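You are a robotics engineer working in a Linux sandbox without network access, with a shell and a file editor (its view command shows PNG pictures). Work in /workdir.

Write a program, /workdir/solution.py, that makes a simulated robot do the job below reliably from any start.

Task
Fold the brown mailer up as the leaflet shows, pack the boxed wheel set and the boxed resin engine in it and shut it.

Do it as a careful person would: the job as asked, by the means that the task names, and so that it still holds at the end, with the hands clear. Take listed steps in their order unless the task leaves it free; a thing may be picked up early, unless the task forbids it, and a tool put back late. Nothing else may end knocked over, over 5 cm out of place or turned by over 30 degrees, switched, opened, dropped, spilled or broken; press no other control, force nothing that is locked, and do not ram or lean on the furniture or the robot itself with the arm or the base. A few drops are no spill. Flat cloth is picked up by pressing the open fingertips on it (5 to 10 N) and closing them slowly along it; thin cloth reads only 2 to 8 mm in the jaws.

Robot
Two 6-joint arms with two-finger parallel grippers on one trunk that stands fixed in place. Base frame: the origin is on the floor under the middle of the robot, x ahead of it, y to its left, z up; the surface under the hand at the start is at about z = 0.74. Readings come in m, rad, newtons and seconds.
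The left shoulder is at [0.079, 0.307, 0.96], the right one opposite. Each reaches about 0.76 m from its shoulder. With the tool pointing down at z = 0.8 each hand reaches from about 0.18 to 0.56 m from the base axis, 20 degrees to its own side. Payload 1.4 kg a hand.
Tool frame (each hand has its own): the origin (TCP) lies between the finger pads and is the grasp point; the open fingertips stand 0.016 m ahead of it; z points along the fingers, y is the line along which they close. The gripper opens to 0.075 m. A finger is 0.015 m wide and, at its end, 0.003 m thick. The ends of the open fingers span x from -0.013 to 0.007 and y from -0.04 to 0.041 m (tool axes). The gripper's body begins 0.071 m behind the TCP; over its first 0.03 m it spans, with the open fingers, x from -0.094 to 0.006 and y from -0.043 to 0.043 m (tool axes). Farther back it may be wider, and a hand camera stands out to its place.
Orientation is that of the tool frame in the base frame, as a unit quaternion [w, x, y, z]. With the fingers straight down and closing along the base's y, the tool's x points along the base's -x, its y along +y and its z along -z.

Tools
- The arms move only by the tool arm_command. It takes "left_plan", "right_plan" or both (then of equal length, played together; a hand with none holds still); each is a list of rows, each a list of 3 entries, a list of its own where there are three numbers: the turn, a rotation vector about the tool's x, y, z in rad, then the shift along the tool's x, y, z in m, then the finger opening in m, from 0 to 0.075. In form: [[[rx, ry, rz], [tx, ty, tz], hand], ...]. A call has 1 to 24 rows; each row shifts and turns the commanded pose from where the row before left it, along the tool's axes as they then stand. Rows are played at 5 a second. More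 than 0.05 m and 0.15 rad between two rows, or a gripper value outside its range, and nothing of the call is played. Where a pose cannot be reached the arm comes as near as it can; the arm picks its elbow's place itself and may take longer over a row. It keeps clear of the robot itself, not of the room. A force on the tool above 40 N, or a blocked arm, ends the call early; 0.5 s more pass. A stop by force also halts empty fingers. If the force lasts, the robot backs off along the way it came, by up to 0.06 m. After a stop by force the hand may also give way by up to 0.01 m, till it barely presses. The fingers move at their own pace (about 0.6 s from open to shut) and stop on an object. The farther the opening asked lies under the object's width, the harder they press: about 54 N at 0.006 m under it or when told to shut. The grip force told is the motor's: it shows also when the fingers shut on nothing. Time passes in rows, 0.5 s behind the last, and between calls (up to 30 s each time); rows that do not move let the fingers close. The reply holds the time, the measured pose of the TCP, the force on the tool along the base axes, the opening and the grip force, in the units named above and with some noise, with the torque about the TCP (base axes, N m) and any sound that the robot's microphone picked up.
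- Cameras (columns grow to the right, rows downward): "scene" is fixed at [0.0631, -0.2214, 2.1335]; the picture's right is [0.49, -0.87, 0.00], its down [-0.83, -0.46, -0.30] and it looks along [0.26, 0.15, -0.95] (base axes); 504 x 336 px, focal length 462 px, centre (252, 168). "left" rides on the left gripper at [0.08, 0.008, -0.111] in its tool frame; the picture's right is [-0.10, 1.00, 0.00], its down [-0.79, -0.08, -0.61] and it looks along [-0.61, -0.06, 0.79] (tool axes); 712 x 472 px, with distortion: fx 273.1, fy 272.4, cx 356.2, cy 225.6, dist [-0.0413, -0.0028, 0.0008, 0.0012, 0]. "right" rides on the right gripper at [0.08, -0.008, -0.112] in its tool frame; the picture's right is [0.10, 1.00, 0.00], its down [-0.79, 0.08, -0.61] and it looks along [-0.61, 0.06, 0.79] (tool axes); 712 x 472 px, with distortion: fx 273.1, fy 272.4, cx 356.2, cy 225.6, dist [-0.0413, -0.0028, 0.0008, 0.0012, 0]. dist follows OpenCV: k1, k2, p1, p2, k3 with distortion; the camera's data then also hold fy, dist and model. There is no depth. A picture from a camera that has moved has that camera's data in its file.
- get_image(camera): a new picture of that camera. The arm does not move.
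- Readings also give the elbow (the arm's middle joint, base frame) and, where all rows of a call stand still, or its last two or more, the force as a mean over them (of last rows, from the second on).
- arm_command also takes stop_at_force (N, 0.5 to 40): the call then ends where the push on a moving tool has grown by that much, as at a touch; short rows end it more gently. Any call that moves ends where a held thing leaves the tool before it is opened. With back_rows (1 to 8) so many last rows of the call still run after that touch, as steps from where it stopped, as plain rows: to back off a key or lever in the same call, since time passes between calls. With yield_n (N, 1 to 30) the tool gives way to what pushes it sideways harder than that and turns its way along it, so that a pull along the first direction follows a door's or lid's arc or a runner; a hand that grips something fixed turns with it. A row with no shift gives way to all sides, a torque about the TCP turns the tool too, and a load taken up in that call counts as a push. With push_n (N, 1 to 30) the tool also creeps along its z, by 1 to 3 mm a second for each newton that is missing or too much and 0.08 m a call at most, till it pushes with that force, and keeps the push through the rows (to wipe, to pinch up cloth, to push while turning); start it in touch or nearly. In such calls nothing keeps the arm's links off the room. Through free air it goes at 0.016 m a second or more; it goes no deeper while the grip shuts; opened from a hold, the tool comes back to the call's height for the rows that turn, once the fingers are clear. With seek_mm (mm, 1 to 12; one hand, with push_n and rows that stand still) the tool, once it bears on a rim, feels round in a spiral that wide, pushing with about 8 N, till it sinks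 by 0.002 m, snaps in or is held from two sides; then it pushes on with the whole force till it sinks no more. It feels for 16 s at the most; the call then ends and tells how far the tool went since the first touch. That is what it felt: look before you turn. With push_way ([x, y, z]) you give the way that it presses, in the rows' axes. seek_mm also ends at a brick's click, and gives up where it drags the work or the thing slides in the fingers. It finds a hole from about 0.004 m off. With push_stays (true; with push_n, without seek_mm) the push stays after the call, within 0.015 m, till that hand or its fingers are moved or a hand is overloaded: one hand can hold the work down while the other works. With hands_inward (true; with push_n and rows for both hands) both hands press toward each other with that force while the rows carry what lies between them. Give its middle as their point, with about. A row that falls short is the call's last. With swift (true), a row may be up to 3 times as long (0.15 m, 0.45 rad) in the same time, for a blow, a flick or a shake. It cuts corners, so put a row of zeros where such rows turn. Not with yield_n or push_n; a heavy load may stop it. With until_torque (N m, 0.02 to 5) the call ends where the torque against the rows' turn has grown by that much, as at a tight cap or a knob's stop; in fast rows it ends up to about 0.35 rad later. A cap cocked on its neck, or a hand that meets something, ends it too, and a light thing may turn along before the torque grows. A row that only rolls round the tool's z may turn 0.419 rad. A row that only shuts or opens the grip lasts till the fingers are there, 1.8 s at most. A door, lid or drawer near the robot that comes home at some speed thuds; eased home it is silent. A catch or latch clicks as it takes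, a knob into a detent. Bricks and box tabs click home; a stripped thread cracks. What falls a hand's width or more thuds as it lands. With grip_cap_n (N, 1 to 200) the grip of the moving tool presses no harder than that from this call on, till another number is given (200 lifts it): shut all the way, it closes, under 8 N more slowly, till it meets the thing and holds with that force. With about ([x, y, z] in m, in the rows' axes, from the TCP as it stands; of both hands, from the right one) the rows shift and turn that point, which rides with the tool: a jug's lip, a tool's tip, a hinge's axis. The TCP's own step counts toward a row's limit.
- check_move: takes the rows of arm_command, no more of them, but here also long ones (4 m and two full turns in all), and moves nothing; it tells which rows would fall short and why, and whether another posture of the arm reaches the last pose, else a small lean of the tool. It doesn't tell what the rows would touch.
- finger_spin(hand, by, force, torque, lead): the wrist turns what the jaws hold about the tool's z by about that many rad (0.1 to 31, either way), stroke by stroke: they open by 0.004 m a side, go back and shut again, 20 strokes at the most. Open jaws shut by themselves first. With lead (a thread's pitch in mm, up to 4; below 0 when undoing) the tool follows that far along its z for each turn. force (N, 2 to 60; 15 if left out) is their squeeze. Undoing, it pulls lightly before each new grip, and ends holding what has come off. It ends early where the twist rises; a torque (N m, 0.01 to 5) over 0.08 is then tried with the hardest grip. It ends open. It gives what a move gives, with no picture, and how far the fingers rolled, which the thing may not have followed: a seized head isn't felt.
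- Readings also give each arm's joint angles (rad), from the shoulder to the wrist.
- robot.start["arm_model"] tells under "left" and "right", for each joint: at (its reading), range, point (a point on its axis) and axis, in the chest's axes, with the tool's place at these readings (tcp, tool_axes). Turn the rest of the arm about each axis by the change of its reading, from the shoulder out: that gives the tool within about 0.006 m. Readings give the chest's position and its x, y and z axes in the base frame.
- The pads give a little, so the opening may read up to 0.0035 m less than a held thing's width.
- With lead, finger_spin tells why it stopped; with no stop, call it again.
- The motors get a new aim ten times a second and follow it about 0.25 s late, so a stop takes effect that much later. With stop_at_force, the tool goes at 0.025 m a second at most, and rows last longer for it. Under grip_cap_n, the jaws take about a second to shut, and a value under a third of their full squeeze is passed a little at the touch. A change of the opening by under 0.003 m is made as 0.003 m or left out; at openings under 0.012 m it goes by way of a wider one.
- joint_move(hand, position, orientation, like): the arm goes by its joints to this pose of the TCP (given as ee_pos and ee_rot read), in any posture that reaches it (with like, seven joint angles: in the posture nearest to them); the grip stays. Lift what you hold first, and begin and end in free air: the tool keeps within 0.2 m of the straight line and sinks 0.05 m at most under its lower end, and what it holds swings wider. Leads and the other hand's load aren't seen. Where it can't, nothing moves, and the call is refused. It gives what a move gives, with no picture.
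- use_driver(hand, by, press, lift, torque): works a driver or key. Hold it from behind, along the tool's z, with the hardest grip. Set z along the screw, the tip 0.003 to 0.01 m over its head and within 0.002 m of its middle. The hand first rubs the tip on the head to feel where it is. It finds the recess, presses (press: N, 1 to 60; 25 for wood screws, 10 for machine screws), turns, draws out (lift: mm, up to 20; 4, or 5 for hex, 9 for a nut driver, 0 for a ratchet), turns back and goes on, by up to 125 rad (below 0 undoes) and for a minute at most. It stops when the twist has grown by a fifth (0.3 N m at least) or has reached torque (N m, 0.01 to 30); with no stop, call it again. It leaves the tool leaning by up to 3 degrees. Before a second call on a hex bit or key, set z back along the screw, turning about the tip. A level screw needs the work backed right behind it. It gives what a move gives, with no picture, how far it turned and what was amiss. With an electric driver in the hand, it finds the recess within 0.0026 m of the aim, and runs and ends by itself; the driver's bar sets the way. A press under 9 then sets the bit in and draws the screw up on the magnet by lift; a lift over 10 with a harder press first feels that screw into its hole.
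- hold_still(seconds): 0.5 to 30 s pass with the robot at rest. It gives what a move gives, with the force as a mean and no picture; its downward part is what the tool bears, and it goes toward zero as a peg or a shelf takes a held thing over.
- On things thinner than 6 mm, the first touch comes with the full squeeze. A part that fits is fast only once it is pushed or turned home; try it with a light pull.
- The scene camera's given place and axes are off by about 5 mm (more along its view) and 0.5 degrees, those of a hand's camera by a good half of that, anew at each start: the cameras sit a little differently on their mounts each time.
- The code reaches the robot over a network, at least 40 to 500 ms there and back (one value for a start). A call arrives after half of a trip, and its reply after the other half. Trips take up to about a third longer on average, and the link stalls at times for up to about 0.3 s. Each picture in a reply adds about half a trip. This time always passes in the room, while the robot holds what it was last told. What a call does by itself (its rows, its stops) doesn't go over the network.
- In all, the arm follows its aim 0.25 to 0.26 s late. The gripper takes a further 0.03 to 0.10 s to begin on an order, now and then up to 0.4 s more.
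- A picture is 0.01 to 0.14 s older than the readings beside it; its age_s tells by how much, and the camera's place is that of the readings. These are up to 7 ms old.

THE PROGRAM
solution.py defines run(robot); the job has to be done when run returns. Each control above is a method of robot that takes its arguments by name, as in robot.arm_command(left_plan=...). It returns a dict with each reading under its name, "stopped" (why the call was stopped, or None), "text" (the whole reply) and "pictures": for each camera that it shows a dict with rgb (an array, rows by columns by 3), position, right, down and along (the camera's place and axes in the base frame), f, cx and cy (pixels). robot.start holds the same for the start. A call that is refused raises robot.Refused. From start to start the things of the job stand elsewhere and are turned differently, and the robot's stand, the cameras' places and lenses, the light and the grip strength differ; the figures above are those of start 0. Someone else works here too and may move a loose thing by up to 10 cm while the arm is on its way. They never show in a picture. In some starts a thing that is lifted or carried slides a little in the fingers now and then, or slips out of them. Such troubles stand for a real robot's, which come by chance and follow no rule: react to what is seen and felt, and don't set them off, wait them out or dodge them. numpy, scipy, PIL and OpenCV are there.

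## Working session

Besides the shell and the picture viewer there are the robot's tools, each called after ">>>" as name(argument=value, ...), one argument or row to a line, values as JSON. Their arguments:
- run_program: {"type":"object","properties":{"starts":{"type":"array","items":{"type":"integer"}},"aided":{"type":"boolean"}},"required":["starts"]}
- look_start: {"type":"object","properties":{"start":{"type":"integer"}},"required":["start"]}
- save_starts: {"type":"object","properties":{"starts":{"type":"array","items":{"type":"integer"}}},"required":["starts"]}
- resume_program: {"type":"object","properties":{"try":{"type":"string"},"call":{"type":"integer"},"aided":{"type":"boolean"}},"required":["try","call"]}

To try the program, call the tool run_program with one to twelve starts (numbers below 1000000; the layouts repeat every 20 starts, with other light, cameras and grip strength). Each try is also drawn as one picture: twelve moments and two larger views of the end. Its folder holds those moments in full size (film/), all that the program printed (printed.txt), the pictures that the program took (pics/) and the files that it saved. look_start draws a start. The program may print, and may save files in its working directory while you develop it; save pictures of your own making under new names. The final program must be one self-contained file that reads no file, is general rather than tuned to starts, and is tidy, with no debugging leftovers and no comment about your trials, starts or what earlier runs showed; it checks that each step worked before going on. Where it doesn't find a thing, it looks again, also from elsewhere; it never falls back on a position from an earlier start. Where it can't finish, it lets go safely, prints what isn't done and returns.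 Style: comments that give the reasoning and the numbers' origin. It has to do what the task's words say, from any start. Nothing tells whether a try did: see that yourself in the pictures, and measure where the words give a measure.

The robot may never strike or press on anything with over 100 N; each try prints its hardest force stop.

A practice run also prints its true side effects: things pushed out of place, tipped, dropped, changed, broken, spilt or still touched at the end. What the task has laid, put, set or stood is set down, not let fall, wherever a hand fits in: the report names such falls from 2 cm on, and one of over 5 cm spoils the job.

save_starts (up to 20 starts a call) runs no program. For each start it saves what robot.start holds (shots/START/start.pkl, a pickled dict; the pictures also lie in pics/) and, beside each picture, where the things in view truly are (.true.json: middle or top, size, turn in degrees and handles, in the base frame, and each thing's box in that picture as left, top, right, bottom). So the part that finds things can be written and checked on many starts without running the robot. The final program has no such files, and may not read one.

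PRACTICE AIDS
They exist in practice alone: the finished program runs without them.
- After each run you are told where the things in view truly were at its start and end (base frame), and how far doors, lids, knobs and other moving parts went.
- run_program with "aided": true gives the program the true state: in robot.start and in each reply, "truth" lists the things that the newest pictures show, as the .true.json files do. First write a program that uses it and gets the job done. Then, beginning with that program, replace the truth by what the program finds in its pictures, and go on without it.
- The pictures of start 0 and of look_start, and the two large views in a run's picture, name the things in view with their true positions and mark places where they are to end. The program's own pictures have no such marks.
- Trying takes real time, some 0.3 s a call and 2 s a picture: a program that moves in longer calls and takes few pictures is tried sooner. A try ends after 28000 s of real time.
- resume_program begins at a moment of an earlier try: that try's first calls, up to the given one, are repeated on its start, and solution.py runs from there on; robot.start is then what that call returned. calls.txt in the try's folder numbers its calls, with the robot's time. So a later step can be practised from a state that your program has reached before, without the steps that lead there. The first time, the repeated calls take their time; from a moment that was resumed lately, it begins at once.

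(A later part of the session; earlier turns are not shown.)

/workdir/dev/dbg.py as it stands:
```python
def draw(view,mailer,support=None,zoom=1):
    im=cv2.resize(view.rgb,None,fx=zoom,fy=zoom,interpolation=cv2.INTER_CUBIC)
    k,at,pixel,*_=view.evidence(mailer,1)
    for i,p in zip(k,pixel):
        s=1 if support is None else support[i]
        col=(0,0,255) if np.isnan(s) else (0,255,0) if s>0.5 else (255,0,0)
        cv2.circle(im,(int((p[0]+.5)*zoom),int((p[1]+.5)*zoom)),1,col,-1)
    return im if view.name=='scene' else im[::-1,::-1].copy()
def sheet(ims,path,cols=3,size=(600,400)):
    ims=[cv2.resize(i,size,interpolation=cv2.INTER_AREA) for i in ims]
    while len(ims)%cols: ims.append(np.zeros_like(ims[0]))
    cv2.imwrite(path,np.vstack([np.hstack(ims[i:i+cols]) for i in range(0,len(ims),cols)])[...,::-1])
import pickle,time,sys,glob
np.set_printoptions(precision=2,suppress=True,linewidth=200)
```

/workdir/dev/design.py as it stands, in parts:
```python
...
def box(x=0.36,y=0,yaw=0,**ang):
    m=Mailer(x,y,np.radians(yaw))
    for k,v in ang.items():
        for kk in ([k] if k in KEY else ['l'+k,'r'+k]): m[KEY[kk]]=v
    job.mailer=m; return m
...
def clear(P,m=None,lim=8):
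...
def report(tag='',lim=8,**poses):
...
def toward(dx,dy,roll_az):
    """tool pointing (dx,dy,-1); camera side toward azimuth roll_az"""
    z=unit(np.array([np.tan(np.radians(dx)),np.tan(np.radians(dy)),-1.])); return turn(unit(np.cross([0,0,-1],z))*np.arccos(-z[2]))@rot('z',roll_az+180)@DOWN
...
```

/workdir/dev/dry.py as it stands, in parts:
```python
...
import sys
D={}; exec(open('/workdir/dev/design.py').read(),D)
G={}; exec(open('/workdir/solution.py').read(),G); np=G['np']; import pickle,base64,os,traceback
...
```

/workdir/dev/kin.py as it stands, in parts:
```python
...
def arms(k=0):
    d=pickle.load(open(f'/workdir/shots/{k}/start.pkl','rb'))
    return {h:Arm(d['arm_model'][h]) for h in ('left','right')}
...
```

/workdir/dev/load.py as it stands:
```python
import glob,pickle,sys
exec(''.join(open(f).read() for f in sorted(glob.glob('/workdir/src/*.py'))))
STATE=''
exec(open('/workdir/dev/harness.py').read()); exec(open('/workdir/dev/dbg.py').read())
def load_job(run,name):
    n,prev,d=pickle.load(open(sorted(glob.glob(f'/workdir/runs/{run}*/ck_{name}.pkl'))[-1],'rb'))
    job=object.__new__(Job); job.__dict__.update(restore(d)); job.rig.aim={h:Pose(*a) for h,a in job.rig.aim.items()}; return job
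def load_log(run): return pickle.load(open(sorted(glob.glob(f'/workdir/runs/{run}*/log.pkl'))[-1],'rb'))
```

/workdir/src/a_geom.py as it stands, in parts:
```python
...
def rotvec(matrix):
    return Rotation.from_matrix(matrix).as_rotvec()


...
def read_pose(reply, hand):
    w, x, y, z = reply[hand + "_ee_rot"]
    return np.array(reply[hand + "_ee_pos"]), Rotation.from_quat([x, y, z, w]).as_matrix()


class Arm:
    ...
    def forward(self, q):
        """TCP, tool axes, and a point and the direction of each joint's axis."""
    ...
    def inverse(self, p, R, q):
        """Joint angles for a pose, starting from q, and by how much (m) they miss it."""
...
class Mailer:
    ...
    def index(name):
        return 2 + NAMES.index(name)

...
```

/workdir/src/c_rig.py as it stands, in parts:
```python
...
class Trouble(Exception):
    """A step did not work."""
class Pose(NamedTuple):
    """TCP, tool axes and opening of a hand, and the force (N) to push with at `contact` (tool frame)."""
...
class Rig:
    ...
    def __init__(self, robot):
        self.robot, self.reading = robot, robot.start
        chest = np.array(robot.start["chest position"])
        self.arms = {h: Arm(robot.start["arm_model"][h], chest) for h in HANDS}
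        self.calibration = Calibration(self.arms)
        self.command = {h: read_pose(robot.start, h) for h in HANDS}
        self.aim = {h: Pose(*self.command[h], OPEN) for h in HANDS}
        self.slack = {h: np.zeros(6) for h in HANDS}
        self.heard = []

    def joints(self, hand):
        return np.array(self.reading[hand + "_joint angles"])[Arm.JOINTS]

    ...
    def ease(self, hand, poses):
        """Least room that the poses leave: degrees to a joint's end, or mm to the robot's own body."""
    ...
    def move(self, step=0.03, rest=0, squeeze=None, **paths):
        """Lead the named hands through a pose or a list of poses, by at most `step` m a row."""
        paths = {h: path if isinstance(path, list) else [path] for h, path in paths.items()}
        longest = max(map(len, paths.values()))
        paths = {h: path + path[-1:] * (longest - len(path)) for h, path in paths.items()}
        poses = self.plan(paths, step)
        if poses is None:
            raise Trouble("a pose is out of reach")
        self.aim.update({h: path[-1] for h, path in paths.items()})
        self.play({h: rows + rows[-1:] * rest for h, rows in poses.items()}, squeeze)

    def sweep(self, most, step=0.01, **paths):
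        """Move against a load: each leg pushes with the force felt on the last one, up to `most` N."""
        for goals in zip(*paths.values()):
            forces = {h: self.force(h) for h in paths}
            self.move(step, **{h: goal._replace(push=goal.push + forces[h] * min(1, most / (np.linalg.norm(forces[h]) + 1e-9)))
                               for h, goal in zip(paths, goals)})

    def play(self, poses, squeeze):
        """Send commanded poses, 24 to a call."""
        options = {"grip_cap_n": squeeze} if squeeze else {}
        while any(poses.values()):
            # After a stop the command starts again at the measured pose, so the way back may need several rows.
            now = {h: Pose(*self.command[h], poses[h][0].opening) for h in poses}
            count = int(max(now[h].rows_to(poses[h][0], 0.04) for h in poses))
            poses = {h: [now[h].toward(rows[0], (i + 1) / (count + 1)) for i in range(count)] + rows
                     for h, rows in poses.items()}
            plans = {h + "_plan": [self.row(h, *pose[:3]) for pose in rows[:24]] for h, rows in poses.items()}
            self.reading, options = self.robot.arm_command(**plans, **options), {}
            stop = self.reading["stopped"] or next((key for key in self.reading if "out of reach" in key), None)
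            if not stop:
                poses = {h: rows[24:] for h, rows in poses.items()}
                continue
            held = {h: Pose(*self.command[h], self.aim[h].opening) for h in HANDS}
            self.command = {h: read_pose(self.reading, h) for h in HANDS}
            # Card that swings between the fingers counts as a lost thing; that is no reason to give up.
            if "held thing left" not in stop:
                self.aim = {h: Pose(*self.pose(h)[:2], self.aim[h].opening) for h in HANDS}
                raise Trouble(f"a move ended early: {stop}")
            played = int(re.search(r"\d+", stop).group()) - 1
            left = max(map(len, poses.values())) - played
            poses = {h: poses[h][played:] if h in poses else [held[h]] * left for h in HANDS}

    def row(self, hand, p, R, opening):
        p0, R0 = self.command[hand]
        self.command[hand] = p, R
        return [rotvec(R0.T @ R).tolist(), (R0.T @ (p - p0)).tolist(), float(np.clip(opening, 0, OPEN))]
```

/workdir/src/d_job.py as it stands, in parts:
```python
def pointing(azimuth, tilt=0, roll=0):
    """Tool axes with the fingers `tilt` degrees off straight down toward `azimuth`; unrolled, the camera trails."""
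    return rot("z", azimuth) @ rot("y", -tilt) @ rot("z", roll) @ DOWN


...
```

>>> run_program(
  starts=[0],
  aided=true,
)

```text
start 0: the program ran to its end; ended at 13 s after 9 calls; force stops 0; side effects: none; picture: runs/088_start0/film.png
truly, at the start (base frame, m): brown mailer middle [0.381, -0.106, 0.741], turned -63.0 degrees; boxed wheel set middle [0.546, 0.172, 0.749], turned 159.0 degrees; brown mailer inside top [0.385, -0.104, 0.743], turned -63.0 degrees; boxed resin engine middle [0.514, -0.368, 0.749], turned 169.0 degrees; brown mailer right front ear middle [0.356, -0.248, 0.741], turned to -0.0 degrees (shut 90.0, open 0.0); brown mailer right outer wall middle [0.438, -0.217, 0.741], turned to -0.0 degrees (shut 90.0, open 0.0); brown mailer right wall top middle [0.454, -0.248, 0.741], turned to 0.0 degrees (shut 90.0, open 0.0); brown mailer right inner wall middle [0.469, -0.279, 0.741], turned to 0.0 degrees (shut 90.0, open 0.0); brown mailer front wall middle [0.303, -0.146, 0.741], turned to 0.0 degrees (shut 90.0, open 0.0); brown mailer right back ear middle [0.511, -0.169, 0.741], turned to 0.0 degrees (shut 90.0, open 0.0); brown mailer back wall middle [0.46, -0.066, 0.741], turned to -0.0 degrees (shut 90.0, open 0.0); brown mailer left front ear middle [0.252, -0.043, 0.741], turned to -0.0 degrees (shut 90.0, open 0.0); folded blue t-shirt middle [0.56, 0.553, 0.771], turned -89.0 degrees; brown mailer left outer wall middle [0.325, 0.006, 0.741], turned to -0.0 degrees (shut 90.0, open 0.0); brown mailer right lid wing middle [0.585, -0.121, 0.741], turned to 0.0 degrees (shut 90.0, open 0.0); folded blue t-shirt middle [0.563, 0.557, 0.75], turned -91.0 degrees
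truly, at the end (base frame, m): brown mailer middle [0.381, -0.106, 0.741], turned -63.0 degrees; boxed wheel set middle [0.546, 0.172, 0.749], turned 159.0 degrees; brown mailer inside top [0.385, -0.104, 0.743], turned -63.0 degrees; boxed resin engine middle [0.514, -0.368, 0.749], turned 169.0 degrees; brown mailer back wall middle [0.46, -0.066, 0.741], turned to -0.0 degrees (shut 90.0, open 0.0); brown mailer left back ear middle [0.407, 0.036, 0.741], turned to 0.0 degrees (shut 90.0, open 0.0); brown mailer lid middle [0.537, -0.027, 0.741], turned to -0.0 degrees (shut 90.0, open 0.0); brown mailer left lid wing middle [0.49, 0.067, 0.741], turned to 0.0 degrees (shut 90.0, open 0.0); brown mailer left outer wall middle [0.325, 0.006, 0.741], turned to -0.0 degrees (shut 90.0, open 0.0); brown mailer tuck flap middle [0.611, 0.01, 0.741], turned to -0.0 degrees (shut 90.0, open 0.0); brown mailer left wall top middle [0.309, 0.037, 0.741], turned to 0.0 degrees (shut 90.0, open 0.0); brown mailer right back ear middle [0.511, -0.169, 0.741], turned to 0.0 degrees (shut 90.0, open 0.0); brown mailer right lid wing middle [0.585, -0.121, 0.741], turned to 0.0 degrees (shut 90.0, open 0.0); brown mailer left inner wall middle [0.294, 0.067, 0.741], turned to 0.0 degrees (shut 90.0, open 0.0); brown mailer right outer wall middle [0.438, -0.217, 0.741], turned to -0.0 degrees (shut 90.0, open 0.0); brown mailer front wall middle [0.303, -0.146, 0.741], turned to 0.0 degrees (shut 90.0, open 0.0)
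truly, parts that move: brown mailer right front ear turns from 90 (shut) to 0 (open) degrees: -0 at the start, -0 to -0 on the way, -0 at the end; brown mailer right outer wall turns from 90 (shut) to 0 (open) degrees: -0 at the start, -0 to -0 on the way, -0 at the end; brown mailer right wall top turns from 90 (shut) to 0 (open) degrees: 0 at the start, 0 to 0 on the way, 0 at the end; brown mailer right inner wall turns from 90 (shut) to 0 (open) degrees: 0 at the start, 0 to 0 on the way, 0 at the end; brown mailer front wall turns from 90 (shut) to 0 (open) degrees: 0 at the start, 0 to 0 on the way, 0 at the end; brown mailer right back ear turns from 90 (shut) to 0 (open) degrees: 0 at the start, 0 to 0 on the way, 0 at the end; brown mailer back wall turns from 90 (shut) to 0 (open) degrees: -0 at the start, -0 to -0 on the way, -0 at the end; brown mailer left front ear turns from 90 (shut) to 0 (open) degrees: -0 at the start, -0 to -0 on the way, -0 at the end
2.3 [0.3512, -0.0196, 0.82] []
4.0 [0.1742, -0.0167, 0.8159] ["row 5 (row 5: the arm would meet the robot's body; short by 0.041 m and 0.0 rad)"]
5.1 [0.1741, -0.0168, 0.8159] []
6.5 [0.2573, -0.0171, 0.818] []
8.2 [0.4539, -0.0177, 0.8153] ["row 5 (row 5: the arm can't take that pose from this posture; short by 0.028 m and 0.0 rad)"]
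9.3 [0.4548, -0.0174, 0.8067] []
10.6 [0.3709, -0.014, 0.8168] []
11.9 [0.456, -0.0192, 0.8148] ['row 3 (row 3: joint 4 at its end (1 is at the shoulder); short by 0.042 m and 0.0 rad)']
13.0 [0.4579, -0.0182, 0.8131] []
```

```bash
cd /workdir; cat > dev/d1.py <<'EOF'
exec(open('/workdir/dev/load.py').read())
ims=[]
P=[e['pic']['rgb'] for r in('077','087') for e in load_log(r) if 'pic' in e and e['cam']!='scene']
P=[P[1],P[2]]+[pickle.load(open(f'shots/{k}/start.pkl','rb'))['pictures'][c]['rgb'] for k,c in((3,'right'),(7,'left'),(11,'right'),(15,'left'))]
for im in P:
    im=im[::-1,::-1]; s=np.log(cv2.GaussianBlur(im.astype(np.float32),(0,0),1.5)+4); c=s[...,0]-s[...,1]; d=s[...,1]-s[...,2]
    m=np.median(c[(d>0.25)])
    ims+=[im,cv2.applyColorMap(np.clip(128+(c-m)*1000,0,255).astype(np.uint8),cv2.COLORMAP_JET)[...,::-1]]
sheet(ims,'v/a.png',4,(375,250))
EOF
python3 dev/d1.py
```

```text
(no output)
```

View /workdir/v/a.png

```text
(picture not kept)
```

```bash
cd /workdir; cp -r src dev/src_v1; python3 - <<'EOF'
import re
s=open('src/c_rig.py').read()
s=s.replace('''        self.play({h: rows + rows[-1:] * rest for h, rows in poses.items()}, squeeze)
''','''        self.play({h: rows + rows[-1:] * rest for h, rows in poses.items()}, squeeze)
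        if step >= 0.02:
            for hand in paths:
                self.trim(hand)

    def trim(self, hand):
        """Rows are relative, so the command is known only by reckoning; in free air the readings correct it."""
        arm, reckoned = self.arms[hand], Pose(*self.command[hand], 0)
        q = arm.inverse(*read_pose(self.reading, hand), self.joints(hand))[0]
        seen = Pose(*arm.forward(q + self.slack[hand])[:2], 0)
        if np.linalg.norm(seen.p - reckoned.p) < 0.02:
            self.command[hand] = reckoned.toward(seen, 0.4)[:2]
''')
a=s.index('            stop = self.reading["stopped"]'); b=s.index('    def row(')
s=s[:a]+'''            stop = self.reading["stopped"]
            short = {key.split()[0]: why for key, why in self.reading.items() if "out of reach" in key}
            played = int(re.search(r"\\d+", stop or max(short.values(), default="24")).group())
            if stop:
                held = {h: Pose(*self.command[h], self.aim[h].opening) for h in HANDS}
                self.command = {h: read_pose(self.reading, h) for h in HANDS}
                # Card that swings between the fingers counts as a lost thing; that is no reason to give up.
                if "held thing left" not in stop or self.carrying:
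                    raise Trouble(f"a move ended early: {stop}")
                length = max(map(len, poses.values()))
                poses, played = {h: poses.get(h, [held[h]] * length) for h in HANDS}, played - 1
            elif short:
                # The call ends at a row that falls short, and the command stays where the arm got to.
                for h, rows in poses.items():
                    before, after = ([now[h]] + rows)[played - 1:played + 1]
                    shift, angle = map(float, re.search(r"by (\\S+) m and (\\S+) rad", short.get(h, "by 0 m and 0 rad")).groups())
                    missing = max(shift / (np.linalg.norm(after.p - before.p) + 1e-6),
                                  angle / (np.linalg.norm(rotvec(before.R.T @ after.R)) + 1e-6))
                    self.command[h] = after.toward(before, min(missing, 1))[:2]
                if played <= count:
                    raise Trouble(f"a move fell short: {max(short.values())}")
            poses = {h: rows[played:] for h, rows in poses.items()}

'''+s[b:]
s=s.replace("        self.heard = []\n","        self.carrying = False\n")
open('src/c_rig.py','w').write(s)
EOF
cat > dev/d1.py <<'EOF'
exec(open('/workdir/dev/design.py').read())
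for x in(0.275,0.39):
    box(x=x,B=90,F=90,o=90,t=90,i=90,fe=90,be=90)
    for p,az,t in(((-70,130,200),-55,15),((-50,140,200),-58,15),((-40,210,280),-65,40),((-50,210,250),-62,42),((-50,230,230),-62,45)):
        report((x,p,az,t),left=at('left',p,pointing(az,t)),right=at('right',p,pointing(az,t)))
box(x=0.39,B=90,F=90,o=90,t=90,i=90,fe=90,be=90)
tip=np.array([4,0,16])*MM
for x,y in((.38,.34),(.43,.34),(.48,.34),(.53,.34),(.44,.42)):
    o=''
    for az in range(-180,180,20):
        R=pointing(az,22); P=[Pose(np.array([x,y,TABLE+z])-R@tip,R,0.075) for z in(0.004,0.06)]
        c=clear(P[1],lim=60); c.pop('table',0)
        o+=' %d:%.0f%s'%(az,rig.ease('left',P),'/%.0f'%min(v[0] for v in c.values()) if c else '')
    print(x,y,o)
for x,y in((.651,.251),(.63,.296),(.575,.11),(.5,.3),(.4,.2)):
    az=np.degrees(np.arctan2(y-.307,x-.079))
    print(x,y,[round(rig.ease('left',[Pose(np.array([x,y,TABLE+z])-pointing(az,t)@tip,pointing(az,t),0.03) for z in(0.02,0.08)])) for t in range(0,50,5)])
EOF
python3 dev/d1.py
```

```text
(0.275, (-70, 130, 200), -55, 15) |L j4:30  |R j4:30  |gap 94 hg 71
(0.275, (-50, 140, 200), -58, 15) |L j4:30  |R j4:30  |gap 113 hg 85
(0.275, (-40, 210, 280), -65, 40) |L j4:17  |R j4:17  |gap 352 hg 99
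(0.275, (-50, 210, 250), -62, 42) |L j4:24  |R j4:24  |gap 356 hg 99
(0.275, (-50, 230, 230), -62, 45) |L j4:22  |R j4:22  |gap 409 hg 99
(0.39, (-70, 130, 200), -55, 15) |L j4:31  |R j4:31  |gap 94 hg 71
(0.39, (-50, 140, 200), -58, 15) |L j4:30  |R j4:30  |gap 113 hg 85
(0.39, (-40, 210, 280), -65, 40) |L j4:25  |R j4:25  |gap 352 hg 99
(0.39, (-50, 210, 250), -62, 42) |L j4:35  |R j4:35  |gap 356 hg 99
(0.39, (-50, 230, 230), -62, 45) |L j4:38  |R j4:38  |gap 409 hg 99
0.38 0.34  -180:-184 -160:-138 -140:-90 -120:-40 -100:5 -80:27 -60:29 -40:25 -20:22 0:20 20:20 40:22 60:26 80:30 100:20/50 120:-4/58 140:-54 160:-104
0.43 0.34  -180:-191 -160:-142 -140:-91 -120:-38 -100:7 -80:28 -60:42 -40:38 -20:35 0:33 20:34 40:36 60:39 80:42/46 100:20/47 120:-5/58 140:-59 160:-111
0.48 0.34  -180:-196 -160:-145 -140:-92 -120:-37 -100:8 -80:29 -60:47 -40:52 -20:49 0:47 20:48 40:50 60:52/48 80:41/47 100:20/44 120:-6 140:-62 160:-117
0.53 0.34  -180:-201 -160:-148 -140:-92 -120:-35 -100:9 -80:28 -60:39 -40:49 -20:55 0:58 20:57 40:53 60:44/58 80:33/52 100:19 120:-7 140:-65 160:-121
0.44 0.42  -180:-221 -160:-174 -140:-123 -120:-69 -100:-15 -80:16 -60:38 -40:48 -20:44 0:41 20:40 40:42 60:45 80:49 100:32 120:11 140:-28 160:-83
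0.651 0.251 [-101, -81, -72, -30, -42, -11, 22, 38, 49, 58]
0.63 0.296 [-81, -77, -34, -19, -11, 22, 38, 49, 59, 64]
0.575 0.11 [-73, -62, -44, -17, 20, 36, 48, 58, 63, 57]
0.5 0.3 [19, 29, 38, 47, 56, 49, 43, 36, 30, 25]
0.4 0.2 [35, 42, 44, 38, 32, 25, 20, 14, 9, 4]
```

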